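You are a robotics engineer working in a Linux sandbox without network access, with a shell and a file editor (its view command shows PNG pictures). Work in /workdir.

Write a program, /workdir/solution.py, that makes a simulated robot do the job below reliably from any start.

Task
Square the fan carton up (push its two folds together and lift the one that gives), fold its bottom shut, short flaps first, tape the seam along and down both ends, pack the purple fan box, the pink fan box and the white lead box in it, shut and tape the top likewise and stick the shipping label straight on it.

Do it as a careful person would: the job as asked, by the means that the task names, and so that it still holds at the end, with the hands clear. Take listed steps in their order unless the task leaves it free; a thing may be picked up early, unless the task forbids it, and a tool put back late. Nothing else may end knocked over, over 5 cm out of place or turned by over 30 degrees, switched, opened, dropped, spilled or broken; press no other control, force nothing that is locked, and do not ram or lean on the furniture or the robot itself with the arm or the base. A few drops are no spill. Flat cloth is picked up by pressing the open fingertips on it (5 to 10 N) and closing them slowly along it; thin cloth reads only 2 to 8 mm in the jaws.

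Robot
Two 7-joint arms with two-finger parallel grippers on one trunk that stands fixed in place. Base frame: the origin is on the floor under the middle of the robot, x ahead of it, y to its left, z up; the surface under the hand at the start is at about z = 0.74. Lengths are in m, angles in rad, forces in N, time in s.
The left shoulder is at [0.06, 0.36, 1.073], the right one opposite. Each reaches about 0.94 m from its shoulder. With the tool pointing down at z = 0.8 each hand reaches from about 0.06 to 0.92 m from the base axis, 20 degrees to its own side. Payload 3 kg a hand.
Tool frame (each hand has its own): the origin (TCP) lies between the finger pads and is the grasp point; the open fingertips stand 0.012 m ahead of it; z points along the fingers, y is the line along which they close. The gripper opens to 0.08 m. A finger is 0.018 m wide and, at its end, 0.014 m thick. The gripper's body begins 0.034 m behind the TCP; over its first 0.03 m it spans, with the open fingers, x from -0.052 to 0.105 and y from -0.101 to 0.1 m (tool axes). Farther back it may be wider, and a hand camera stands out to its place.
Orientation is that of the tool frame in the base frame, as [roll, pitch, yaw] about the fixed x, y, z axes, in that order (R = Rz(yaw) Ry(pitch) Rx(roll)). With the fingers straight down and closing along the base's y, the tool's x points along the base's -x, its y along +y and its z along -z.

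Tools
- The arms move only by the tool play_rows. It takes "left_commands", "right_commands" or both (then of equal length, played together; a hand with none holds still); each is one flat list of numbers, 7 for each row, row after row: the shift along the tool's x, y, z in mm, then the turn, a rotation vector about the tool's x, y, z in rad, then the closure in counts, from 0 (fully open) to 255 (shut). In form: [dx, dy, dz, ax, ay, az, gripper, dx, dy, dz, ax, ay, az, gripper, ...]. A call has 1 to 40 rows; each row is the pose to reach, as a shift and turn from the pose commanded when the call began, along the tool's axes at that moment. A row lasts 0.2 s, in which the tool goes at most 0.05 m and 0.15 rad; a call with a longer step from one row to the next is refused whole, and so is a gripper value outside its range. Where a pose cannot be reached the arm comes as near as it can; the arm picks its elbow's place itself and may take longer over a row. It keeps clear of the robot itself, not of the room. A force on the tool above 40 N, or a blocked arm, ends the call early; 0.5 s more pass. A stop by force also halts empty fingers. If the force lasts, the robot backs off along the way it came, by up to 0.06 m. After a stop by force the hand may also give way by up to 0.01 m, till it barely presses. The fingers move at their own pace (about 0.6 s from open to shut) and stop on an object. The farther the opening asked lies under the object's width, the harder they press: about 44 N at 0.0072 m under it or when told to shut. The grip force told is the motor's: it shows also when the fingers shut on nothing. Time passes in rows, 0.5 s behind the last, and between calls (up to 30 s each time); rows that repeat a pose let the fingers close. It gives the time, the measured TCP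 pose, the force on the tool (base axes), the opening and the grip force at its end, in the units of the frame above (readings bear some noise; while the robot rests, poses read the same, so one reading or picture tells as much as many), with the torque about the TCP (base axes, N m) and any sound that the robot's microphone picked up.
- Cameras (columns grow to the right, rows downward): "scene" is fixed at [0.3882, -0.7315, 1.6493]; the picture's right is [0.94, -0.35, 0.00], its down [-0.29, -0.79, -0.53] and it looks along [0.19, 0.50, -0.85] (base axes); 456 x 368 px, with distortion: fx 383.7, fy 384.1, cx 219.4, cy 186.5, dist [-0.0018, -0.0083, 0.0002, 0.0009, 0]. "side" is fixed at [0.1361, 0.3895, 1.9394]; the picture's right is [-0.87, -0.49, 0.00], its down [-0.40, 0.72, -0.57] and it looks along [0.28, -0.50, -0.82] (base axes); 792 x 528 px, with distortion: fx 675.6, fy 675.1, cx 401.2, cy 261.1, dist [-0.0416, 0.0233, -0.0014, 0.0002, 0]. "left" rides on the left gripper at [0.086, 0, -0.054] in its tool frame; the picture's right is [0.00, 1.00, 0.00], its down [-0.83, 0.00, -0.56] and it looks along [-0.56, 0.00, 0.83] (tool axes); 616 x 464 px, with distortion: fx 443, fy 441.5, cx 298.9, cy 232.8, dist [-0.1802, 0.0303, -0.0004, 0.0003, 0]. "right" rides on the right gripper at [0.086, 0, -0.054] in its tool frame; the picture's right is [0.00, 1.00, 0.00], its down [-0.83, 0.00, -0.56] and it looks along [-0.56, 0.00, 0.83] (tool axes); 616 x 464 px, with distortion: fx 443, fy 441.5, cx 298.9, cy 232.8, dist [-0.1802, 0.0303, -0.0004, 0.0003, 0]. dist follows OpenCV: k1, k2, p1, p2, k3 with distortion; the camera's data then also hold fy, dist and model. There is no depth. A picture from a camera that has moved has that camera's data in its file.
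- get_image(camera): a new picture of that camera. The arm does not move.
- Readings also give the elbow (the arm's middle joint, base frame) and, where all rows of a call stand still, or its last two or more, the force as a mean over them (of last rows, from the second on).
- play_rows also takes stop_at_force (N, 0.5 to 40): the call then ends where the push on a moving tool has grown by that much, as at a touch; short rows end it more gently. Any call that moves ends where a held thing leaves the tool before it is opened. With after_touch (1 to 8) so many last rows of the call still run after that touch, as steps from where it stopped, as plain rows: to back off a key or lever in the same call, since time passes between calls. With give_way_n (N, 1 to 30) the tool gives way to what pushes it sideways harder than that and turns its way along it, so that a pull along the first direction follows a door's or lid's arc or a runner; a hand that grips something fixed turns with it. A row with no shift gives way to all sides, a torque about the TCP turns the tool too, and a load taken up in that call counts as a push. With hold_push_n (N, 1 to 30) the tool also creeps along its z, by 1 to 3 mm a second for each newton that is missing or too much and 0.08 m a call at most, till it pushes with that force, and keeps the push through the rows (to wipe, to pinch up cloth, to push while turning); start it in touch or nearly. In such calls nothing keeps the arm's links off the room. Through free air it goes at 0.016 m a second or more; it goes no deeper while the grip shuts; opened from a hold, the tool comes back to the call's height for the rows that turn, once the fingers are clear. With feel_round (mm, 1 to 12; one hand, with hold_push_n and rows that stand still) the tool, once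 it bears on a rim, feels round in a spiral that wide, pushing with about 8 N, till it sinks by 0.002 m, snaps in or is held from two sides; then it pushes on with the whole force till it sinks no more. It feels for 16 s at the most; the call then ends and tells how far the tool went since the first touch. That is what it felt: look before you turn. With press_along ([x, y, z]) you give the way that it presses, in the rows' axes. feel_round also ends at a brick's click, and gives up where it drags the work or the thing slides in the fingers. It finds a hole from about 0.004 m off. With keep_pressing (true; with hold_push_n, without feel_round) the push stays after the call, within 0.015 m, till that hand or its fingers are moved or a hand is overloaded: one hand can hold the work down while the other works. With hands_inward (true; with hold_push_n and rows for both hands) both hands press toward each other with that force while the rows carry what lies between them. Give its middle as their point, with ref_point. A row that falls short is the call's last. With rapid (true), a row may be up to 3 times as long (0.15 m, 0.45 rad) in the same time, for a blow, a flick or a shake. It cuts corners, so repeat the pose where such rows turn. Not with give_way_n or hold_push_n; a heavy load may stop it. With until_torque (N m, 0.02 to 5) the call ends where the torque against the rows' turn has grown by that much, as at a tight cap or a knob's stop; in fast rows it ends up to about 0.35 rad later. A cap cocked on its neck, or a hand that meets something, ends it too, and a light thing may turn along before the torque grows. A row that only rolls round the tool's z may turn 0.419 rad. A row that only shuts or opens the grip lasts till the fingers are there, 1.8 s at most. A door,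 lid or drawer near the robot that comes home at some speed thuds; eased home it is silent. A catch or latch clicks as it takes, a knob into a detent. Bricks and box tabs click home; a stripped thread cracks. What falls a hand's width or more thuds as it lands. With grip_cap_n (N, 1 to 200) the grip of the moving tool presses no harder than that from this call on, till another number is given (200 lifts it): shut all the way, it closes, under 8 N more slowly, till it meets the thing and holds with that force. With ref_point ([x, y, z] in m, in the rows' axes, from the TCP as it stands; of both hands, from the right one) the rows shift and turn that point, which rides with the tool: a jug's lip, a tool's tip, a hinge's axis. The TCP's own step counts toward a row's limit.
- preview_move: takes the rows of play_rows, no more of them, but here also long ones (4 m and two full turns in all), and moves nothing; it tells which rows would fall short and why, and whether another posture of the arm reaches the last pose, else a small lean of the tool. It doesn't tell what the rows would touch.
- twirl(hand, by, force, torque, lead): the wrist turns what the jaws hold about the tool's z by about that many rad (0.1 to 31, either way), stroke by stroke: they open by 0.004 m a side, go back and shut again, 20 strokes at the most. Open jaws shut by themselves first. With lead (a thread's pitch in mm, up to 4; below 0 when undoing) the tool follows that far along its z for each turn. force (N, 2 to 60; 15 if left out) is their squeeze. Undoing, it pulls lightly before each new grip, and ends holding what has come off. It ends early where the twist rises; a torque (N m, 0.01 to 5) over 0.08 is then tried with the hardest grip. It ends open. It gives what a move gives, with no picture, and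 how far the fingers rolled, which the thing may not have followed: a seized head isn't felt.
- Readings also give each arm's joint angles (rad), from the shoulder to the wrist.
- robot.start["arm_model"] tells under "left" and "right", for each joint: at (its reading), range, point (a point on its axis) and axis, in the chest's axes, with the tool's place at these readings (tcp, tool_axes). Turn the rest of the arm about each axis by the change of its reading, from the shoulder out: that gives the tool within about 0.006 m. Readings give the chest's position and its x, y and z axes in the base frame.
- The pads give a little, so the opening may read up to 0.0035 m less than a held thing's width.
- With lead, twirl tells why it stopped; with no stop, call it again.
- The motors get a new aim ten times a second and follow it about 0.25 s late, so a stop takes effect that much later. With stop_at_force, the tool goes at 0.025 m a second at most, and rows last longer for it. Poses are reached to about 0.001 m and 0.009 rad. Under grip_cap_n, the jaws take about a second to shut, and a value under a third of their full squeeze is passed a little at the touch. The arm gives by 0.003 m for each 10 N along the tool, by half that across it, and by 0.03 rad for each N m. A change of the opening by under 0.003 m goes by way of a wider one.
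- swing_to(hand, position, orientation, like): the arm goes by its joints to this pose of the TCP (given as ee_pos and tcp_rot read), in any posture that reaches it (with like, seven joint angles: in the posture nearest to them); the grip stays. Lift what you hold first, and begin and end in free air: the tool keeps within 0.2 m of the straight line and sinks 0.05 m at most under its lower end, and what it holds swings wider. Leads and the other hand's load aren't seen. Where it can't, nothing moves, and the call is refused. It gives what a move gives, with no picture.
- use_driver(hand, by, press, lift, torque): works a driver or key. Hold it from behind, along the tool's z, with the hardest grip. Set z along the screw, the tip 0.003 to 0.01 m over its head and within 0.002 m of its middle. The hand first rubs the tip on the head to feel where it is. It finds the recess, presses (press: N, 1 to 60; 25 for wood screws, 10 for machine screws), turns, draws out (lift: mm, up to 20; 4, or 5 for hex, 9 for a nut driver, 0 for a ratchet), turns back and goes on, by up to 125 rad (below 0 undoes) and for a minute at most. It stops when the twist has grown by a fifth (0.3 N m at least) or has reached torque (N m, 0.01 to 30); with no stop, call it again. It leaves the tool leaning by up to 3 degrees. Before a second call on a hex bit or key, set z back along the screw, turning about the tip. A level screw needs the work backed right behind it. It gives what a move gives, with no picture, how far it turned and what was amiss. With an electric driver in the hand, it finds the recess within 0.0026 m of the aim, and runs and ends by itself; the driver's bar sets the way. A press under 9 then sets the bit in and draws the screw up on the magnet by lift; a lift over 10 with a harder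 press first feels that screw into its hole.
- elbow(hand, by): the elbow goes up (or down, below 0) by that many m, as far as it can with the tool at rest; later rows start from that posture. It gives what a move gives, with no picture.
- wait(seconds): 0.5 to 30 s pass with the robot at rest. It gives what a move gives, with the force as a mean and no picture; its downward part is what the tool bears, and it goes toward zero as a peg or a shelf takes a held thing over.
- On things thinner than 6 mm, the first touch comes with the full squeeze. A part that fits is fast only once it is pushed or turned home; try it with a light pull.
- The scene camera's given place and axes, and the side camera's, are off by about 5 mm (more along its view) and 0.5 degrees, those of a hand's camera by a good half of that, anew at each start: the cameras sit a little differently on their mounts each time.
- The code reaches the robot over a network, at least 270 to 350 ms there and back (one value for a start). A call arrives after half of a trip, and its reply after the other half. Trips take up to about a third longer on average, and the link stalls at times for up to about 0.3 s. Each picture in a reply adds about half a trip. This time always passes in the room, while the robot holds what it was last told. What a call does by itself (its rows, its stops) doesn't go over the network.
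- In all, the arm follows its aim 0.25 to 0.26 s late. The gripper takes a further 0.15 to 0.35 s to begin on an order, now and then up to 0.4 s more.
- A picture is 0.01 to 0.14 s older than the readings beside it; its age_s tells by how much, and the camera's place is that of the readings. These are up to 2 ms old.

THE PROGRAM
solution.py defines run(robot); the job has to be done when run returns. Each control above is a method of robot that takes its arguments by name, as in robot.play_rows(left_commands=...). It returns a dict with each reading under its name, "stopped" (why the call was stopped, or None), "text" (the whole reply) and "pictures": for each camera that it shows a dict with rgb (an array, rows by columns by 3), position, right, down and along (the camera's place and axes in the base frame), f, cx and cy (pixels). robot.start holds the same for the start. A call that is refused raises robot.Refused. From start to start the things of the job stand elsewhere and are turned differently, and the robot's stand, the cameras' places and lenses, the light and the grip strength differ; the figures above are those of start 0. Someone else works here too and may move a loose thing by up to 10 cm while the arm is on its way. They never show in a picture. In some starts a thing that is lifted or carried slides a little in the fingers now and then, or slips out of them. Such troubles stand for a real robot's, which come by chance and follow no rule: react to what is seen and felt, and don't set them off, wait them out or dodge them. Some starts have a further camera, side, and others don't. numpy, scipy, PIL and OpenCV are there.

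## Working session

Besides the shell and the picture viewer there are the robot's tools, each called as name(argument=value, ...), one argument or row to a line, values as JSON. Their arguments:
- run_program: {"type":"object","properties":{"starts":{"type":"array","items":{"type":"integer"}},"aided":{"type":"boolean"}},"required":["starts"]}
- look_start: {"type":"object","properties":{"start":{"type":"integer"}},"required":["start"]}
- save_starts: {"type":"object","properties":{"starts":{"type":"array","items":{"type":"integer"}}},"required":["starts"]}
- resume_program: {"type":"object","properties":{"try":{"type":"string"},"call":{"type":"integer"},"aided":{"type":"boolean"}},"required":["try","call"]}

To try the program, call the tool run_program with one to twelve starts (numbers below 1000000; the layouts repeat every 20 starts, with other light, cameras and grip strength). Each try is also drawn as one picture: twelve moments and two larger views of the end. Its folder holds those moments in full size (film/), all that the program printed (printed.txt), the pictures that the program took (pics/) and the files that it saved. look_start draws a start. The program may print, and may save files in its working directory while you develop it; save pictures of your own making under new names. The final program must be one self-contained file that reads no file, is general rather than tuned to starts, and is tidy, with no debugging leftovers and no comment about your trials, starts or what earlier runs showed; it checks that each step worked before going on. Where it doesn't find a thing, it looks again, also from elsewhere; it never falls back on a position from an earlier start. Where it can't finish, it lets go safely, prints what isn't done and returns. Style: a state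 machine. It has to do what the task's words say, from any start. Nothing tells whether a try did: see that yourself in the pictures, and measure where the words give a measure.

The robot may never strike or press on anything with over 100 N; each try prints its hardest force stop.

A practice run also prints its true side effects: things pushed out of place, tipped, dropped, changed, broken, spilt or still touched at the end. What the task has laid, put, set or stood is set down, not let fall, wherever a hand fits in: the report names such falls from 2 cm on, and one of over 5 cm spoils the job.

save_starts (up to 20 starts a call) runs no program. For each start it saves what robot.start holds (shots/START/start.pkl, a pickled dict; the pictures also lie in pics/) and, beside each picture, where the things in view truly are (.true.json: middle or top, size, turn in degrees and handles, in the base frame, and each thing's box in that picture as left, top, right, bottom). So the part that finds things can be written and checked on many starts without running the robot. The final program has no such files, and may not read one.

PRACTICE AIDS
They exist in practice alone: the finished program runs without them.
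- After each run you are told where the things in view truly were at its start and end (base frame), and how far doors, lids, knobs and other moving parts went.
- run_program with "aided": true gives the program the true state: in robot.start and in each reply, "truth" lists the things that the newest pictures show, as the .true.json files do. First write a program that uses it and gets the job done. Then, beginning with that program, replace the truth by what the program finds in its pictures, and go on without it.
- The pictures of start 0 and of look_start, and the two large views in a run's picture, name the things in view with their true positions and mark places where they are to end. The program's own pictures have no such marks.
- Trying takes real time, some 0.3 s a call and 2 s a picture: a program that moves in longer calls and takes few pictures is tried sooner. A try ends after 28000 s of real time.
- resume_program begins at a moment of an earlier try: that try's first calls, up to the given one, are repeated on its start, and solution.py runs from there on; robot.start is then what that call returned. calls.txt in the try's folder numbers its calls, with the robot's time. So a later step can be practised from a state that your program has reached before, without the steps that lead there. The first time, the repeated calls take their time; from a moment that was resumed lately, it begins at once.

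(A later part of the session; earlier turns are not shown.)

```bash
cd /workdir; sed -n 400,800p job.py
```

```text
    @staticmethod
    def gun_path(place):
        grip = lying(place) @ pose(ROLLER_FROM_ROLL) @ GUN_GRIP
        return {'right': [grip @ pose((0.03, 0, -0.26)), shifted(grip, Z * 0.07), grip]}

    def take_gun(self):
        hands = self.hands
        hands.opening['right'] = 0.056
        grip = self.close_in('gun', self.gun_path)['right'][-1]
        hands.move(right=grip, speed=0.06)
        hands.grip(right=0)
        require(hands.holds('right', HANDLE_WIDTH), 'the tape gun was missed')
        self.put_down, self.handle_widths = self.withdraw_gun, self.eyes.handle_widths()
        hands.shift(right=Z * 0.08, speed=0.06)
        hands.arms['right'].overhang = HANDLE_END

    def put_gun(self, place):
        hands = self.hands
        _, above, grip = self.gun_path(place)['right']
        if norm(step_between(hands.aim['right'], above)[0]) > 0.1:
            hands.prepare(right=[above, grip])
        hands.move(right=[above, shifted(grip, Z * 0.02)], speed=0.1)
        hands.touch(5, right=-Z * 0.03)
        hands.grip(right=0.052)
        self.put_down, self.eyes.places['gun'] = None, place
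        hands.arms['right'].overhang = CAMERA
        hands.shift(right=Z * 0.08)

    def withdraw_gun(self):
        """Take the gun off whatever it touches and put it back, if it is still in the hand."""
        hands = self.hands
        if hands.gap('right') > HANDLE_WIDTH / 2:
            hands.shift(right=np.clip(hands.force('right') * 0.003, -0.012, 0.012) * [1, 1, 0] + Z * 0.005, speed=0.04)
            hands.shift(right=Z * 0.1, speed=0.08)
            self.put_gun(self.gun_home)

    def fetch_gun(self):
        self.take_gun()
        return self.start_tape

    def gun_pose(self, along, up, lean):
        """The tool, when the roller is at this place on the seam and the handle leans back by `lean`."""
        c = self.carton
        return pose(c.point(along, 0, LID + up), rotation(c.side, -lean) @ axes(c.side, -Z)) @ self.gun_grip

    def tape_path(self, end_lean):
        out = OUTER_LENGTH + ROLLER
        stages = ((-out - 0.010, 0.04, TOP_LEAN), (-out - 0.010, -TAPE_DOWN, FIRST_LEAN), (-out, 0, TOP_LEAN),
                  (-0.03, ROLLER, TOP_LEAN), (OUTER_LENGTH, ROLLER, -30), (out, -0.012, end_lean), (out, -TAPE_DOWN, end_lean),
                  (out + 0.02, -0.045, CUT_LEAN), (out + 0.025, -0.02, -30), (out + 0.03, 0.06, -10))
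        return [self.gun_pose(*stage) for stage in stages]

    def feel_wall(self, along, up, lean):
        """Bring the roller from this place against an end wall. Tells where along the seam it then is."""
        hands = self.hands
        inward = -np.sign(along) * self.carton.end
        hands.move(right=self.gun_pose(along, up, lean), speed=0.06, spin=0.3, dwell=3)
        lever = np.cross(self.carton.point(along, 0, LID + up) - hands.aim['right'][:3, 3], -inward)
        idle, stiffness = hands.torque('right'), GRIP_STIFFNESS / (lever @ lever)
        gone = hands.bear(2, 0.028, lambda: (hands.torque('right') - idle) @ lever / (lever @ lever), stiffness, right=inward)
        return along - np.sign(along) * (gone - 2 / stiffness)

    def roll_on_wall(self, along, *stages):
        """Roll through these heights and leans, with the wrist twisted as if the wall were so much farther inward.

        The jaws give beyond some torque, which keeps the push even.
        """
        for up, lean, beyond in stages:
            tool = self.gun_pose(along - np.sign(along) * 0.002, up, lean)
            lever = np.cross(self.carton.point(along, 0, LID + up) - tool[:3, 3], -np.sign(along) * self.carton.end)
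            self.hands.move(right=turned(tool, lever, np.degrees(beyond / norm(lever)), tool[:3, 3]), speed=0.025, spin=0.2, dwell=2)

    def rips(self):
        """How often the tape has been heard coming off the roll, once in every 3 cm, since it last snapped."""
        return ' '.join(self.hands.heard).split('snap')[-1].count('rip')

    def start_tape(self):
        """Stick the tape's end on the far wall and roll it up to the edge."""
        hands = self.hands
        self.gun_grip = GUN_GRIP
        self.end_lean = min(END_LEANS, key=lambda lean: hands.plan(right=self.tape_path(lean))['right'][2] + lean / 12)
        path = self.tape_path(self.end_lean)
        hands.move(right=pose(hands.home['right'], path[0][:3, :3], WRIST), speed=0.1, spin=0.4)
        hands.prepare(right=path)
        pivot = handle_pivot(self.handle_widths, self.eyes.handle_widths())
        require(abs(pivot) < 8, 'the tape gun has slid in the fingers')
        self.gun_grip = GUN_GRIP @ pose(turn=rotation(Y, -pivot * (pivot > 1.1)))
        if self.holding_down:
            hands.bear(13, 0.012, left=-Z)
        hands.move(right=self.tape_path(self.end_lean)[:2], speed=0.08, dwell=3)
        self.weight = hands.force('right')[2]
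        for firmness in (1, 1.4, 1.8):
            hands.heard.clear()
            wall = self.feel_wall(-OUTER_LENGTH - ROLLER - 0.008, -TAPE_DOWN, FIRST_LEAN)
            self.roll_on_wall(wall, (-TAPE_DOWN, FIRST_LEAN, 0.007 * firmness), (-0.034, -10, 0.009 * firmness),
                              (-0.012, TOP_LEAN, 0.011 * firmness))
            if self.rips() > 1:
                break
            hands.move(right=self.gun_pose(wall - 0.012, -0.012, TOP_LEAN), speed=0.04)
        require(self.rips(), 'the tape did not take')
        c = self.carton
        self.carton = Carton(*c.point(wall + OUTER_LENGTH + ROLLER, 0, 0)[:2], c.direction, c.corner, c.rim)
        return self.run_tape

    def run_tape(self):
        """Roll the tape along the seam; half way, the left hand steps aside."""
        hands = self.hands

        def roll(depth, *stages):
            for along, lean in stages:
                hands.move(right=self.gun_pose(along, ROLLER - depth, lean), speed=0.04, spin=0.3, dwell=2)
                depth += hands.bear(8, 0.025, lambda: hands.force('right')[2] - self.weight, right=-Z)
            return depth

        hands.move(right=[self.gun_pose(-OUTER_LENGTH - ROLLER + 0.007, 0, TOP_LEAN),
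                          self.gun_pose(-OUTER_LENGTH - ROLLER + 0.010, 0.012, TOP_LEAN)], speed=0.03)
        sunk = roll(0, (-OUTER_LENGTH + 0.008, TOP_LEAN), (-0.07, TOP_LEAN), (-0.03, TOP_LEAN))
        require(self.rips() > 3, 'the tape did not follow the seam')
        if self.holding_down:
            aside = self.holds()[-1]
            hands.move(left=[shifted(hands.aim['left'], Z * 0.03), shifted(aside, Z * 0.03), aside], dwell=2)
            hands.bear(14, 0.012, left=-Z)
        roll(sunk, (0.05, -18), (OUTER_LENGTH - 0.008, -28))
        return self.end_tape

    def end_tape(self):
        """Roll the tape down the near wall and cut it."""
        hands, lean = self.hands, self.end_lean
        off_wall = OUTER_LENGTH + ROLLER + 0.007
        hands.move(right=[self.gun_pose(OUTER_LENGTH + 0.014, 0.011, -38), self.gun_pose(off_wall, -0.003, lean)], speed=0.03, spin=0.3)
        hands.heard.clear()
        for firmness in (1, 1.4, 1.8):
            wall = self.feel_wall(off_wall, -0.012, lean)
            self.roll_on_wall(wall, (-0.012, lean, 0.006 * firmness), (-0.032, lean, 0.008 * firmness), (-TAPE_DOWN, lean, 0.01 * firmness))
            if self.rips() > 1:
                break
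            hands.move(right=self.gun_pose(off_wall, -TAPE_DOWN, lean), speed=0.04)
        self.roll_on_wall(wall, (-TAPE_DOWN, CUT_LEAN, 0.004))
        hands.move(right=self.tape_path(lean)[-3:], speed=0.06, spin=0.4)
        require('snap' in hands.heard, 'the tape was not cut')
        if self.holding_down:
            hands.move(left=[shifted(hands.aim['left'], Z * 0.04), self.holds()[0]])
            self.holding_down = False
        hands.park('left')
        return self.return_gun

    def return_gun(self):
        self.put_gun(self.gun_home)
        return self.check_tape

    def check_tape(self):
        self.find_carton(self.carton, shut=True)
        if not self.eyes.taped(self.carton):
            return self.fetch_gun
        self.to_do.pop(0)
        return self.turn_over if self.to_pack else self.face_feeder

    # ----- turning over -----

    def carry_clamped(self, goal, holds):
        """Clamp the shut carton, take it through these holds (middle, direction, roll, pitch) and set it down at the goal."""
        hands = self.hands
        approach = [clamping(*holds[0], up, 0.02) for up in (0.13, 0)]
        carried = [clamping(*hold, 0, -0.004) for hold in holds[:-1]] + [clamping(*holds[-1], 0.008, -0.004)]
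        released = [clamping(*holds[-1], up, gap) for up, gap in ((0, 0.012), (0.03, 0.03), (0.16, 0.05))]

        hands.opening.update(left=WIDE_OPEN, right=WIDE_OPEN)
        hands.prepare(**together(approach, carried, released))
        hands.move(**together(approach), speed=0.12)
        hands.move(*carried[0], speed=0.025, dwell=2)
        across = heading(holds[0][1] + 90)
        require((hands.force('right') - hands.force('left')) @ across > 6, 'the carton is not clamped')
        self.put_down = self.lower_carton
        hands.move(**together(carried), speed=0.07, spin=0.45)
        hands.touch(3, left=-Z * 0.016, right=-Z * 0.016)
        self.put_down, self.carton = None, goal
        hands.move(**together(released), speed=0.08)

    def turn_over(self):
        c, goal = self.carton, self.packing_place()
        start, end = c.point(0, 0, CLAMP_HEIGHT - WALL), goal.point(0, 0, -CLAMP_HEIGHT)
        aloft = np.array([*end[:2], TABLE + 0.225])
        lifted = [(start + (aloft - start) * [s, s, 1], c.direction + (goal.direction - c.direction) * s, 0, 40 * (1 - s * s))
                  for s in np.linspace(0, 1, 11)]
        rolled = [(aloft, goal.direction, roll, 0) for roll in np.linspace(0, -180, 13)[1:]]
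        lowered = [(aloft + (end - aloft) * s, goal.direction, -180, 31 * min(1, 2 * s)) for s in np.linspace(0, 1, 7)[1:]]
        self.carry_clamped(goal, [(start, c.direction, 0, 40), *lifted, *rolled, *lowered])
        return self.check_turned

    def check_turned(self):
        upright = self.carton.rim == RIM_UPRIGHT
        self.find_carton(self.carton, shut=not upright)
        return self.pack if upright else self.turn_over

    # ----- packing -----

    def packing(self, name, place, flip, camera):
        """The stages of putting a box in the carton, across it, with the camera to the left (-1) or right (1).

        The hand only fits in the middle. From there a fan box is shoved towards its end: by rolling the open hand,
        then with shut fingers behind it, and at last by opening them.
        """
        c, towards = self.carton, BOX_END[name]
        length, width, height = BOXES[name]
        grip = height - (0.022 if towards else 0.011)
        hold = (min(0.02, length / 5), 0, TIP)
        floor, tallest = CARD / 2 - WALL, BOXES['pink'][2]
        pick = pose(lying(place)[:3, 3] + Z * grip, axes(-Z, heading(place[2] + flip)), hold)

        def carried(along, up):
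            return pose(c.point(along * towards, 0, up), axes(-Z, camera * c.side), hold)

        def inside(along, up, roll, pad=0):
            """The fingertips, or the pad this far behind their middle, over the boxes' tops; the wrist rolled back."""
            turn = rotation(np.cross(c.end, Z), towards * roll) @ leaning(-camera * c.side, 10, camera * c.side)
            behind = -towards * np.sign(turn[:, 1] @ c.end) * pad
            return pose(c.point(along * towards, 0, floor + tallest + up), turn, (0, behind, TIP))

        over, rest = carried(0, FLAP + 0.025 + grip), floor + max(grip, tallest - 0.043)
        stages = dict(reach=[pick @ pose((0.04, 0, -0.25)), shifted(pick, Z * 0.055)],
                      pick=[pick],
                      carry=[shifted(pick, Z * (over[2, 3] - pick[2, 3])), over],
                      lower=[carried(0, rest + 0.02)])
        if towards:
            pad = width / 2 + 0.005
            stages.update(shove=[inside(-pad, -0.016, 0, pad), inside(0.011, -0.013, 19, pad), inside(0.007, 0.012, 17, pad),
                                 inside(0, 0.014, 0)],
                          behind=[inside(-0.019, 0.008, -10)],
                          push=[inside(-0.019, -0.016, -10), inside(0.011, -0.016, 0)],
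                          leave=[inside(0, -0.010, 0), carried(0, floor + tallest + 0.03), over])
        else:
            stages.update(leave=[over])
        return stages

    def pack(self):
        hands, name = self.hands, self.to_pack[0]
        width = BOXES[name][1]

        def put_back():
            if hands.gap(hand) > width / 2:
                high, above = stages['carry'][hand][0], stages['reach'][hand][-1]
                hands.move(**{hand: [shifted(hands.aim[hand], Z * (high - hands.aim[hand])[2, 3]), high, above]}, speed=0.1)
                hands.touch(3, **{hand: -Z * 0.06})

        def path_of(place, flip, camera):
            return chain(self.packing(name, place, flip, camera))

        if not self.packers(self.carton, name):
            self.carry_carton(self.packing_place())
        ways = [(hand, flip, camera) for hand in self.packers(self.carton, name) or HANDS for flip in (0, 180) for camera in (-1, 1)]
        hand, flip, camera = min(ways, key=lambda way: hands.strain(way[0], path_of(self.eyes.places[name], *way[1:])))
        hands.park(other(hand))
        hands.opening[hand] = width + 0.02
        self.close_in(name, lambda place: {hand: path_of(place, flip, camera)})
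        stages = {key: {hand: stage} for key, stage in self.packing(name, self.eyes.places[name], flip, camera).items()}
        hands.move(**stages['pick'], speed=0.05)
        hands.grip(**{hand: 0}, squeeze=BOX_SQUEEZE)
        require(hands.holds(hand, width), 'the %s box was missed' % name)
        self.put_down = put_back
        hands.move(**stages['carry'], speed=0.15)
        require(not hands.move(**stages['lower'], speed=0.025, stop_at_force=8), 'the %s box does not go in' % name)
        hands.touch(3, **{hand: -Z * (0.028 if BOX_END[name] else 0.022)})
        self.put_down = None
        hands.grip(**{hand: width + 0.01})
        if BOX_END[name]:
            hands.move(**stages['shove'], speed=0.03, spin=0.3)
            hands.grip(**{hand: 0})
            hands.move(**stages['behind'], speed=0.04, dwell=2)
            require(not hands.touch(4, **{hand: -Z * 0.024}), 'the %s box was not shoved aside' % name)
            hands.move(**stages['push'], speed=0.03, spin=0.3)
            hands.grip(**{hand: 0.04})
            hands.grip(**{hand: 0.072})
            hands.grip(**{hand: 0.03})
        hands.move(**stages['leave'], speed=0.1)
        return self.check_box

    def check_box(self):
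        name = self.to_pack[0]
        self.find_carton(self.carton)
        if self.eyes.inside(self.carton, name, BOX_END[name]):
            self.to_pack.pop(0)
            self.to_do.pop(0)
        return self.pack if self.to_pack else self.square

    # ----- labelling -----

    def face_feeder(self):
        """Move the carton where it is out of the way to the label, and where both hands have room at its near end."""
        c, goal = self.carton, self.packing_place()
        if c.direction > 205 or c.room(self.label_way()) < 0.02:
            self.carry_clamped(goal, [(c.towards(goal, s).point(0, 0, up - CLAMP_HEIGHT), c.towards(goal, s).direction, 0, 50)
                                      for s, up in ((0, 0), *[(s, 0.02) for s in np.linspace(0, 1, 7)], (1, 0))])
            self.find_carton(goal, shut=True)
        return self.label

    def label_way(self):
        return rim_points([LABEL_WAY], self.eyes.places['label'])

    def labelling(self, place, skew):
        """The stages in which the left hand peels the label off by its free end and lays it on a long flap, far end first."""
        c, free_end = self.carton, heading(place[2])

        def pinching(point, behind, pitch):
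            """The fingertips on this point of a label that slopes down ahead, at an angle of `skew` to its length."""
            in_line = axes(-behind * cos(pitch) - Z * sin(pitch), np.cross(behind, Z))
            return pose(point, in_line @ rotation(Y, skew), (0, 0, TIP))

        def laying(angle, pitch, up=0):
            return pinching(c.point(-0.049 + 0.096 * cos(angle), -LABEL_OFFSET, LID + 0.096 * sin(angle) + up), c.end, pitch)

        pinch = pinching(lying(place)[:3, 3] + free_end * (LABEL_LENGTH / 2 - 0.015) + Z * (FEEDER_HEIGHT + 0.003), free_end, 36)
        laid = laying(19, 46)
        return dict(reach=[shifted(pinch @ pose(-Z * 0.10), Z * 0.13), shifted(pinch, free_end * 0.04 + Z * 0.05)],
                    pinch=[shifted(pinch, free_end * 0.035), pinch],
                    peel=[shifted(pinch, Z * 0.105 - free_end * 0.037), shifted(pinch, Z * 0.17 - free_end * 0.02)],
                    carry=[laying(49, 36, 0.07), laying(49, 36, 0.01)],
                    lay=[laying(49, 36, 0.002), laying(40, 38), laying(30, 42), laid],
                    leave=[shifted(laid, c.end * 0.045), shifted(laid, c.end * 0.05 + Z * 0.06), shifted(laid, Z * 0.08 - c.side * 0.15)])

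    def label(self):
        hands, eyes, c = self.hands, self.eyes, self.carton
        away = unit(c.side * 1.4 - c.end)
        dabs = [fingertip_on(c.point(along, -LABEL_OFFSET, LID + 0.008), Z, leaning(away, 26, away))
                for along in np.linspace(-0.044, 0.046, 6)]
        hands.opening.update(left=0.032, right=0)
        skew = min((0, 15, 30), key=lambda skew: hands.strain('left', chain(self.labelling(eyes.places['label'], skew))) + skew / 100)
        hands.park('right')
        self.close_in('label', lambda place: {'left': chain(self.labelling(place, skew))}, clear_of=dabs)
        stages = self.labelling(eyes.places['label'], skew)
        hands.move(left=stages['pinch'], speed=0.05)
        hands.grip(left=0.010)
        hands.shift(left=Z * 0.010, speed=0.04)
        hands.grip(left=0)
        hands.move(left=stages['peel'], speed=0.04)
        hands.go_home('right')
        hands.move(left=stages['carry'], speed=0.12)
        hands.move(left=stages['lay'], speed=0.03)
        hands.prepare(right=[shifted(dabs[0], c.side * 0.12 + Z * 0.06), *dabs])
        for dab in dabs:
            hands.move(right=dab, speed=0.08)
            require(hands.touch(6, right=-Z * 0.018), 'the lid was not felt')
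            hands.bear(12, 0.008, right=-Z)
            if dab is dabs[0]:
                hands.grip(left=0.024)
                hands.move(left=stages['leave'], speed=0.04)
                hands.go_home('left')
            hands.move(right=dab, speed=0.04)
        hands.shift(right=Z * 0.08)
        return self.check_label

    def check_label(self):
        self.find_carton(self.carton, shut=True)
        askew = self.eyes.label_on(self.carton, -LABEL_OFFSET)
        if askew is None:
            return self.face_feeder
        self.to_do = ['straighten the label'] if abs(askew) > 8 else []
        return None

    # ----- after a failure -----

    def let_go(self):
        """Set down what is carried, and take the hands up and away; but not one that keeps the flaps shut."""
        hands = self.hands
        free = ['right'] if self.holding_down else HANDS
        hands.settle(*free)
        if self.put_down:
            self.put_down()
        self.put_down, hands.arms['right'].overhang = None, CAMERA
        hands.grip(**{hand: min(hands.gap(hand) + 0.016, WIDE_OPEN) for hand in free})
        hands.shift(**{hand: Z * 0.01 - hands.aim[hand][:3, 2] * 0.03 for hand in free}, speed=0.05)
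        hands.shift(**{hand: Z * np.clip(TABLE + 0.28 - hands.aim[hand][2, 3], 0.001, 0.2) for hand in free}, speed=0.1)


def attempt(action):
    """What the action returns, and whether it ran to its end."""
    try:
        return action(), True
    except Exception as trouble:
        print('  %s failed: %s' % (action.__name__, trouble))
        return None, False


def run(robot):
    job = Job(robot)
    state, entered = job.survey, Counter()
    while state and entered[state, job.to_do[0]] < TRIES:
        print(state.__name__)
        entered[state, job.to_do[0]] += 1
        following, worked = attempt(state)
        if not worked and any(attempt(job.let_go)[1] for _ in range(TRIES)):
            following = getattr(job, AFTER_FAILURE.get(state.__name__, state.__name__))
        state = following
    if job.to_do:
        job.holding_down = False
        attempt(job.let_go)
    print('Not done: %s.' % '; '.join(job.to_do) if job.to_do else 'All done.')
```

```bash
cd /workdir; cat sight.py eyes.py
```

```text
# ---------------------------------------------------------------------------
# Seeing. A thing is a few convex parts of one paint; it is found by fitting their outline to pictures.
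# ---------------------------------------------------------------------------

LENS = np.array([0.086, 0, -0.054])     # a hand's camera, in the tool's frame
LENS_TILT = 34.2                        # between the fingers and its axis
FREE_TILT = 28                          # between the fingers and the middle of its free view
# Red over green and blue over green, as logarithms and against the table's; and how far they may be off.
PAINTS = {'card': (0.34, -0.46, 0.29), 'tape': (0.46, -0.66, 0.19), 'red': (1.0, -0.08, 0.42),
          'purple': (0.13, 0.26, 0.13), 'pink': (0.32, 0.09, 0.14), 'white': (0.05, -0.02, 0.14), 'table': (0, 0, 0.1)}


def watching(target, side, height, tilt):
    """The pose from which a hand's camera looks at a point, from `height` above it and `tilt` towards `side`."""
    return pose(target + (Z + side * np.tan(np.radians(tilt))) * height, leaning(side, tilt - FREE_TILT, side), LENS)


def tones(rgb):
    red, green, blue = cv2.split(np.log(cv2.GaussianBlur(rgb.astype(np.float32), (0, 0), 0.9) + 4))
    return np.dstack([red - green, blue - green, green])


def table_tone(rgb):
    """The commonest greyish tone of a picture."""
    tone = tones(rgb).reshape(-1, 3)
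    middle = np.array([-0.03, -0.04, np.median(tone[:, 2])])
    for spread in (0.25, 0.12, 0.06):
        near = (norm(tone[:, :2] - middle[:2], axis=1) < spread) & (abs(tone[:, 2] - middle[2]) < 0.5)
        middle = np.median(tone[near], axis=0)
    return middle


class Picture:
    def __init__(self, data, mount, grey, gap):
        self.told = pose(data['position'], np.column_stack([data['right'], data['down'], data['along']]))
        self.mount = mount
        self.focus, self.centre = np.array([data['f'], data['fy']]), np.array([data['cx'], data['cy']])
        self.lens = data['dist']
        self.tone = (tones(data['rgb']) - grey).astype(np.float32)
        self.free = np.ones(self.tone.shape[:2], np.float32)
        tool = pose(self.eye, rotation(self.turn[:, 0], LENS_TILT) @ axes(self.turn[:, 2], -self.turn[:, 1]), LENS)
        for side in (-1, 1):
            finger = [(x, side * (gap / 2 + y), z) for x in (-0.012, 0.012)
                      for y, z in ((-0.002, TIP + 0.002), (0.016, TIP + 0.002), (0.028, -0.02), (0.028, -0.034), (-0.002, -0.034))]
            cv2.fillConvexPoly(self.free, cv2.convexHull(self.project(placed(finger, tool)).astype(np.int32)), 0)
        self.plain = cv2.cvtColor(data['rgb'], cv2.COLOR_RGB2GRAY)

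    @property
    def eye(self):
        return (self.told @ self.mount.correction)[:3, 3]

    @property
    def turn(self):
        return (self.told @ self.mount.correction)[:3, :3]

    def landmarks(self):
        """The rays to the picture's telling spots, in the camera's axes, and what each spot looks like."""
        spots, looks = cv2.SIFT_create(1500, contrastThreshold=0.02).detectAndCompute(self.plain, self.free.astype(np.uint8))
        if len(spots) < 2:
            return np.empty((0, 3)), np.empty((0, 128), np.float32)
        bent = (np.array([[spot.pt] for spot in spots]) - 0.25 - self.centre) / self.focus
        straight = cv2.undistortPoints(bent, np.eye(3), np.array(self.lens))[:, 0]
        return np.column_stack([straight, np.ones(len(spots))]), looks

    def project(self, points):
        x, y, z = np.moveaxis((points - self.eye) @ self.turn, -1, 0)
        x, y = x / np.maximum(z, 0.005), y / np.maximum(z, 0.005)
        k1, k2, p1, p2, k3 = self.lens
        r = np.minimum(x * x + y * y, 2)
        swell = 1 + r * (k1 + r * (k2 + r * k3))
        bent = [x * swell + 2 * p1 * x * y + p2 * (r + 2 * x * x), y * swell + p1 * (r + 2 * y * y) + 2 * p2 * x * y]
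        return np.stack(bent, axis=-1) * self.focus + self.centre

    def cast(self, points, height):
        """Where the rays through these points meet a level plane."""
        return self.eye + (points - self.eye) * (height - self.eye[2]) / (points[:, 2:] - self.eye[2])

    def likeness(self, paint):
        """For each pixel, from 0 to 1, how like the paint it is; NaN where the fingers are."""
        red, blue, spread = PAINTS[paint]
        alike = 1 / (1 + (np.hypot(self.tone[..., 0] - red, self.tone[..., 1] - blue) / spread) ** 6)
        if paint == 'white':
            alike *= np.clip((self.tone[..., 2] - 0.07) / 0.25, 0, 1)
        if paint == 'table':
            alike *= self.tone[..., 2] > -0.6
        return np.where(self.free > 0, alike, np.nan).astype(np.float32)

    def sample(self, image, points):
        pixels = self.project(points).astype(np.float32)
        return cv2.remap(image, pixels[..., 0], pixels[..., 1], cv2.INTER_LINEAR, borderValue=np.nan)

    def share(self, paint, points):
        """How much of these points shows the paint."""
        seen = self.sample(self.likeness(paint), np.array([points]))
        return np.nan_to_num(seen).sum() / max(np.isfinite(seen).sum(), 0.3 * len(points))

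    def tape_on(self, points, side):
        """For each of these points on card, whether it is browner than the card to both sides of it."""
        blue = self.sample(np.where(self.free > 0, self.tone[..., 1] - self.tone[..., 0], np.nan),
                           points[:, None] + side * np.array([[-0.048], [0.048], [-0.006], [0.006]]))
        return blue[:, :2].mean(1) - blue[:, 2:].mean(1) > 0.11

    def plan_view(self, paint, height, low, high, step):
        """The likeness on a level rectangle, with x along the rows; and the points of it."""
        xs, ys = np.meshgrid(np.arange(low[0], high[0], step), np.arange(low[1], high[1], step), indexing='ij')
        grid = np.dstack([xs, ys, np.full_like(xs, height)])
        return self.sample(self.likeness(paint), grid), grid

    def outline(self, parts):
        """Points along the outline of these parts, as weights of all their corners, and a step outward from each."""
        corners, weights, onward, owners, rings = np.vstack(parts), [], [], [], []
        one, first = np.eye(len(corners)), 0
        for k, part in enumerate(parts):
            shadow = self.cast(part, TABLE)[:, :2].astype(np.float32)
            ring = cv2.convexHull(shadow, returnPoints=False)[:, 0]
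            rings.append(shadow[ring])
            for a, b in zip(first + ring, first + np.roll(ring, -1)):
                count = int(norm(corners[a] - corners[b]) / 0.005) + 1
                weights += [one[a] + (one[b] - one[a]) * (i + 0.5) / count for i in range(count)]
                onward += [corners[b] - corners[a]] * count
                owners += [k] * count
            first += len(part)
        points = np.array(weights) @ corners
        outward = np.cross(points - self.eye, onward)
        outward /= norm(outward, axis=1, keepdims=True) + 1e-12
        beyond = self.cast(points + outward * 0.004, TABLE)
        bare = [all(cv2.pointPolygonTest(ring, (x, y), False) < 0 for ring in rings) for x, y, _ in beyond]
        return np.array(weights)[bare], outward[bare]


class Mount:
    """How a hand's camera really sits: so that the rays to a spot from two of its pictures meet."""

    def __init__(self):
        self.views, self.sightings = [], []
        self.correction = np.eye(4)

    def learn(self, picture):
        rays, looks = picture.landmarks()
        for camera, old_rays, old_looks in self.views:
            if len(rays) and len(old_rays) and norm((camera - picture.told)[:3, 3]) > 0.05:
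                self.sightings += [(camera, old_rays[best.trainIdx], picture.told, rays[best.queryIdx])
                                   for best, second in cv2.BFMatcher().knnMatch(looks, old_looks, k=2)
                                   if best.distance < 0.75 * second.distance]
        self.views.append((picture.told, rays, looks))
        if len(self.sightings) < 60:
            return
        first, first_ray, second, second_ray = map(np.array, zip(*self.sightings))

        def correction(errors):
            return pose(errors[:3] * 0.003, Rotation.from_rotvec(errors[3:] * 0.005).as_matrix())

        def misses(errors):
            a, b = first @ correction(errors), second @ correction(errors)
            u, v = (a[:, :3, :3] @ first_ray[..., None])[..., 0], (b[:, :3, :3] @ second_ray[..., None])[..., 0]
            across_u, across_v = np.cross(u, (b - a)[:, :3, 3]), np.cross(v, (b - a)[:, :3, 3])
            return picture.focus[0] * (across_u * v).sum(1) / np.sqrt((across_u ** 2 + across_v ** 2).sum(1))

        errors, missed = np.zeros(6), misses(np.zeros(6))
        slopes = np.array([misses(nudge) - missed for nudge in np.eye(6)]).T
        for pixels in np.geomspace(8, 0.8, 20):
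            trust = 1 / (1 + ((missed + slopes @ errors) / pixels) ** 2) ** 2
            errors = -np.linalg.solve(slopes.T * trust @ slopes + pixels ** 2 * np.eye(6), slopes.T * trust @ missed)
        self.correction = correction(errors)


class Shape:
    """`parts(place)` gives the corners of each convex part; `units` are small steps of each number of a place."""

    def __init__(self, paint, parts, units=(0.001, 0.001, 0.5)):
        self.paint, self.parts, self.units = paint, parts, np.array(units)

    @classmethod
    def rigid(cls, paint, *parts):
        return cls(paint, lambda place: [placed(part, lying(place)) for part in parts])

    @classmethod
    def carton(cls, rim, shut):
        """Its place is x, y, direction and corner, and then how far each flap leans in, unless they are shut."""
        def parts(place):
            carton = Carton(*place[:4], rim)
            return [carton.walls()] + ([] if shut else carton.flaps(place[4:]))
        return cls('card', parts, (0.001, 0.001, 0.5, 0.5) + (() if shut else (0.5,) * 4))

    def candidates(self, picture, guess, reach, sweep, count):
        """The places within `reach` and `sweep` of the guess where the picture has most of this shape, and how much."""
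        top = np.vstack(self.parts(guess))[:, 2].max()
        size = norm(picture.cast(np.vstack(self.parts(guess)), top)[:, :2] - guess[:2], axis=1).max()
        step = max(0.004, size / 40)
        half = int(size / step) + 6
        view, grid = picture.plan_view(self.paint, top, guess[:2] - reach - half * step, guess[:2] + reach + half * step, step)
        without_print = binary_fill_holes(cv2.morphologyEx(np.nan_to_num(view), cv2.MORPH_CLOSE, np.ones((3, 3))) > 0.5)
        seen = np.isfinite(view).astype(np.float32)
        view = seen * (without_print - np.float32(0.4))

        def mean_under(mask):
            total, share = (cv2.matchTemplate(image, mask / mask.sum(), cv2.TM_CCORR) for image in (view, seen))
            return total / np.maximum(share, 0.5)

        found = []
        for turn in np.arange(-sweep, sweep + 1, 5):
            place = np.array([*guess[:2], guess[2] + turn, *guess[3:]])
            body = np.zeros((2 * half + 1,) * 2, np.float32)
            for part in self.parts(place):
                shadow = (picture.cast(part, top)[:, :2] - guess[:2])[:, ::-1] / step + half
                cv2.fillConvexPoly(body, cv2.convexHull(shadow.round().astype(np.int32)), 1)
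            match = mean_under(body) - mean_under(cv2.dilate(body, np.ones((7, 7))) - body)
            for i, j in np.argwhere((match == cv2.dilate(match, np.ones((9, 9)))) & (match > 0.3)):
                found.append((np.array([*grid[i + half, j + half, :2], *place[2:]]), match[i, j]))
        best = []
        for place, match in sorted(found, key=lambda entry: -entry[1]):
            if len(best) < count and all(norm((place - other)[:3] / [0.02, 0.02, 15]) > 1 for other, _ in best):
                best.append((place, match))
        return best

    def fit(self, pictures, place, reaches=(0.024, 0.014, 0.008, 0.005, 0.004, 0.004)):
        """The place near this one that fits the pictures best, and the share of the outline that is then seen."""
        place = np.array(place, float)
        likenesses = [picture.likeness(self.paint) for picture in pictures]
        for reach in reaches:
            parts = self.parts(place)
            corners = np.vstack(parts)
            nudged = np.array([np.vstack(self.parts(place + nudge)) - corners for nudge in np.diag(self.units)])
            slopes, misses, strengths = [], [], []
            for picture, likeness in zip(pictures, likenesses):
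                weights, outward = picture.outline(parts)
                points = weights @ corners
                step = norm(points - picture.eye, axis=1).mean() / picture.focus[0] / 2     # half a pixel
                offsets = np.arange(-int(reach / step) - 4, int(reach / step) + 5) * step
                across = picture.sample(likeness, points[:, None] + outward[:, None] * offsets[:, None])
                seen = np.isfinite(across[:, len(offsets) // 2])
                offsets = offsets[4:-4]
                drop = np.clip(np.nan_to_num(across[:, :-8] - across[:, 8:]), 0, 1) ** 2
                best = (drop * np.exp(-(offsets / reach) ** 2)).argmax(1)
                drop *= abs(np.arange(len(offsets)) - best[:, None]) <= 4
                misses.append((drop @ offsets / (drop.sum(1) + 1e-9))[seen])
                strengths.append(np.clip(drop.max(1) * 4, 0, 1)[seen])
                slopes.append(((weights @ nudged) * outward).sum(2).T[seen])
            slopes, misses, strengths = np.vstack(slopes), np.hstack(misses), np.hstack(strengths)
            change = np.zeros(len(place))
            for _ in range(5):
                trust = strengths / (1 + ((misses - slopes @ change) / (reach / 2)) ** 2) ** 2
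                change = np.linalg.solve(slopes.T * trust @ slopes + 1e-7 * np.eye(len(place)), slopes.T * trust @ misses)
            place += change * self.units
        return place, (strengths * (abs(misses - slopes @ change) < 0.003)).sum() / max(len(misses), 25)

    def find(self, pictures, guess, reach, sweep, count=3):
        """The best place round the guess, and how sure it is, from 0 to 1."""
        best = (None, 0)
        for picture in pictures:
            for place, match in self.candidates(picture, np.array(guess, float), np.array(reach), sweep, count):
                place, seen = self.fit([picture], place)
                best = max(best, (place, np.sqrt(seen * match)), key=lambda entry: entry[1])
        return best if best[0] is None else (self.fit(pictures, best[0], (0.008, 0.005, 0.005))[0], best[1])


SHAPES = {'flat': Shape.rigid('card', block(2 * FLAT_HALF - 0.008, 0.301, 0.009, 0.003), block(2 * FLAT_HALF, WALL, 0.009, 0.003)),
          'gun': Shape.rigid('red', HANDLE, disc(0.036, 0.053)),
          'label': Shape.rigid('white', block(LABEL_LENGTH, LABEL_WIDTH, FEEDER_HEIGHT, FEEDER_HEIGHT - 0.0001)),
          'purple': Shape.rigid('purple', block(*BOXES['purple'])),
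          'pink': Shape.rigid('pink', block(*BOXES['pink'])),
          'white': Shape.rigid('white', block(*BOXES['white'], BOXES['white'][2] - 0.0001))}


def table_edge(pictures):
    """The x at which the table's top begins."""
    views = [picture.plan_view('table', TABLE, (0.1, -0.6), (0.8, 0.5), 0.004) for picture in pictures]
    rows = np.hstack([view for view, _ in views])
    is_table = np.nansum(rows, axis=1) > 0.25 * np.isfinite(rows).sum(1) + 1
    begins = np.flatnonzero(np.convolve(is_table, np.ones(8), 'valid') == 8)
    return views[0][1][begins[0], 0, 0] if len(begins) and begins[0] else None


def seam_of(picture, carton):
    """The shut carton, moved onto the dark line between its long flaps; or None if there is no such line."""
    alongs, step = np.linspace(-0.11, 0.11, 45), 0.0005
    acrosses = np.arange(-70, 71) * step
    brightness = np.where(picture.free > 0, picture.tone[..., 2], np.nan).astype(np.float32)
    view = picture.sample(brightness, carton.point(alongs[:, None, None], acrosses[:, None], LID))
    groove = np.clip(np.nan_to_num(np.minimum(view[:, :-16], view[:, 16:]) - view[:, 8:-8]), 0, 0.5)
    lines = [(offset, slope) for offset in range(-36, 37) for slope in range(-24, 25)]
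    depths = np.array([groove[range(45), np.round(62 + offset + slope * alongs / 0.11).astype(int)].mean() for offset, slope in lines])
    if depths.max() < 0.06:
        return None
    offset, slope = np.array(lines)[depths > 0.9 * depths.max()].mean(0) * step
    x, y, _ = carton.point(0, offset, 0)
    return Carton(x, y, carton.direction + np.degrees(slope / 0.11), carton.corner, carton.rim)


def handle_pivot(widths_before, widths_now):
    """By how much the gun's handle has tipped up towards the camera, which makes it look wider."""
    return np.degrees(0.66 * (1 - np.percentile(widths_before / np.maximum(widths_now, 1), 70)))


class Eyes:
    """Finds things with the hands' cameras, and remembers where they were last seen."""

    def __init__(self, robot, hands):
        self.robot, self.hands = robot, hands
        self.grey, self.places, self.edge, self.latest = {}, {}, None, []
        self.mounts = {hand: Mount() for hand in HANDS}

    def shoot(self, *hands):
        pictures = []
        for hand in hands:
            data = self.robot.get_image(camera=hand)['pictures'][hand]
            if hand not in self.grey:
                self.grey[hand] = table_tone(data['rgb'])
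            picture = Picture(data, self.mounts[hand], self.grey[hand], self.hands.gap(hand))
            if len(picture.mount.views) < 7:
                picture.mount.learn(picture)
            pictures.append(picture)
        self.latest = pictures
        return pictures

    def look(self, **poses):
        self.hands.prepare(**{hand: [p] for hand, p in poses.items()})
        return self.shoot(*poses)

    def lookout(self, hand, target, side, height, tilt):
        """A pose for looking at a point from about this bearing, drawn in towards the shoulder as far as need be."""
        offset = heading(side) * height * np.tan(np.radians(tilt))
        reach = (target + offset - self.hands.arms[hand].shoulder) * [1, 1, 0]
        offset -= reach * max(0, 1 - 0.46 / norm(reach))
        return watching(target, unit(offset), height, np.degrees(np.arctan2(norm(offset), height)))

    def spot(self, name, pictures, guess, reach, sweep):
        """Tells whether the pictures show the thing round the guess, and notes its place."""
        place, sureness = SHAPES[name].find(pictures, guess, reach, sweep)
        if sureness > (0.78 if name == 'white' else 0.62):
            self.places[name] = place
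            return True
        return False

    def survey(self):
        """Find the table's edge and everything that the job needs."""
        self.places.clear()
        for ahead, aside in ((0.53, 0), (0.64, 0.07), (0.46, -0.07)):
            pictures = self.look(left=watching(np.array([ahead, aside + 0.14, TABLE]), -X, 0.72, 10),
                                 right=watching(np.array([ahead, aside - 0.42, TABLE]), -X, 0.72, 10))
            self.look(left=watching(np.array([ahead + 0.03, 0.10, TABLE]), heading(100), 0.55, 22),
                      right=watching(np.array([ahead + 0.05, -0.32, TABLE]), heading(265), 0.55, 20))
            self.edge = self.edge or table_edge(pictures)
            for name, (x, y, direction), reach, sweep in (
                    ('flat', (0.18, -0.28, -90), (0.15, 0.3), 40), ('gun', (0.25, -0.58, 0), (0.2, 0.3), 60),
                    ('label', (0.32, 0.08, 180), (0.15, 0.3), 60), *[(box, (0.18, 0.12, 180), (0.2, 0.4), 90) for box in BOXES]):
                if self.edge and name not in self.places:
                    self.spot(name, pictures, (self.edge + x, y, direction), reach, sweep)
            if len(self.places) == len(SHAPES):
                return
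        raise Trouble('not found: %s' % ', '.join(set(SHAPES) - set(self.places)))

    def search(self, name, hand):
        """Look for a thing that is not where it was, from one side after another."""
        last = self.places[name]
        for side in (180, 130, 230):
            if self.spot(name, self.look(**{hand: self.lookout(hand, lying(last)[:3, 3], side, 0.62, 14)}), last, 0.25, 90):
                return
        raise Trouble('not found: %s' % name)

    def unmoved(self, name, pictures):
        last = self.places[name]
        place, seen = SHAPES[name].fit(pictures, last, (0.012, 0.008, 0.005))
        return seen > 0.45 and norm((place - last) / [0.008, 0.008, 3]) < 1

    def views(self, carton, height, hands=HANDS):
        """Sets of pictures of the standing carton, each from other sides."""
        for turn, up in ((0, height), (20, 0.52), (-20, 0.52)):
            sides = {'left': 125 + turn, 'right': 265 + turn}
            yield self.look(**{hand: self.lookout(hand, carton.point(0, 0, 0), sides[hand], up, 29) for hand in hands})

    def carton(self, guess, shut=False):
        """The standing carton, measured near where it should be; or None."""
        for pictures in self.views(guess, 0.42 if shut else 0.48):
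            place, sureness = Shape.carton(guess.rim, shut).find(pictures, [*guess.place, *[0] * (0 if shut else 4)], 0.12, 30)
            if sureness > 0.62:
                return Carton(*place[:4], guess.rim)
        return None

    def seam(self, guess):
        """The carton, measured by its seam, while the left hand holds it shut."""
        for pictures in self.views(guess, 0.42, ['right']):
            place, sureness = Shape.carton(guess.rim, True).find(pictures, guess.place, 0.05, 15)
            found = sureness > 0.5 and seam_of(pictures[0], Carton(*place, guess.rim))
            if found:
                return found
        raise Trouble('the flaps are not shut')

    def handle_widths(self):
        """How wide the gun's handle looks in the right hand, at a few places along it."""
        picture, = self.shoot('right')
        grid = np.dstack(np.broadcast_arrays(np.linspace(0.058, 0.075, 9)[:, None], np.arange(-0.018, 0.018, 0.0001), -0.015))
        return (picture.sample(picture.likeness('red'), placed(grid, self.hands.measured('right'))) > 0.5).sum(1)

    def taped(self, carton):
        """Tells whether tape runs along the seam in the latest pictures, and down both ends."""
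        seam = carton.point(np.linspace(-0.115, 0.115, 24)[:, None], 0, LID)
        found = [np.any([picture.tape_on(seam, carton.side) for picture in self.latest], axis=0)]
        self.hands.park('left')
        for sign, beyond, height in ((1, 0.12, 0.5), (-1, 0.075, 0.38)):
            wall = carton.point(sign * OUTER_LENGTH, 0, LID - np.linspace(0.012, 0.036, 7)[:, None])
            offset, height = sign * carton.end * beyond + carton.side * 0.14, TABLE + height - wall[3, 2]
            view = watching(wall[3], unit(offset), height, np.degrees(np.arctan2(norm(offset), height)))
            picture, = self.look(right=turned(view, Y, 12 * sign, placed(LENS, view)))
            found.append(picture.tape_on(wall, carton.side))
        return min(map(np.mean, found)) > 0.8

    def inside(self, carton, name, end):
        """Tells whether the latest pictures show this box in the carton, at its far end (-1), middle (0) or near end (1)."""
        length, width, height = BOXES[name]
        top = [carton.point(end * (LENGTH - width) / 2 + along * width, across * length, height - WALL)
               for along in np.linspace(-0.4, 0.4, 9) for across in np.linspace(-0.45, 0.45, 19)]
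        return min(picture.share('card', top) for picture in self.latest) < 0.75

    def label_on(self, carton, across):
        """How far askew the label is on the shut carton in the latest pictures; or None if it is not there."""
        height = carton.rim + LID
        shape = Shape.rigid('white', block(LABEL_LENGTH, LABEL_WIDTH, height + 0.0001, height))
        place, sureness = shape.find(self.latest, (*carton.point(0, across, 0)[:2], carton.direction), 0.05, 30)
        return place[2] - carton.direction if sureness > 0.62 else None
```

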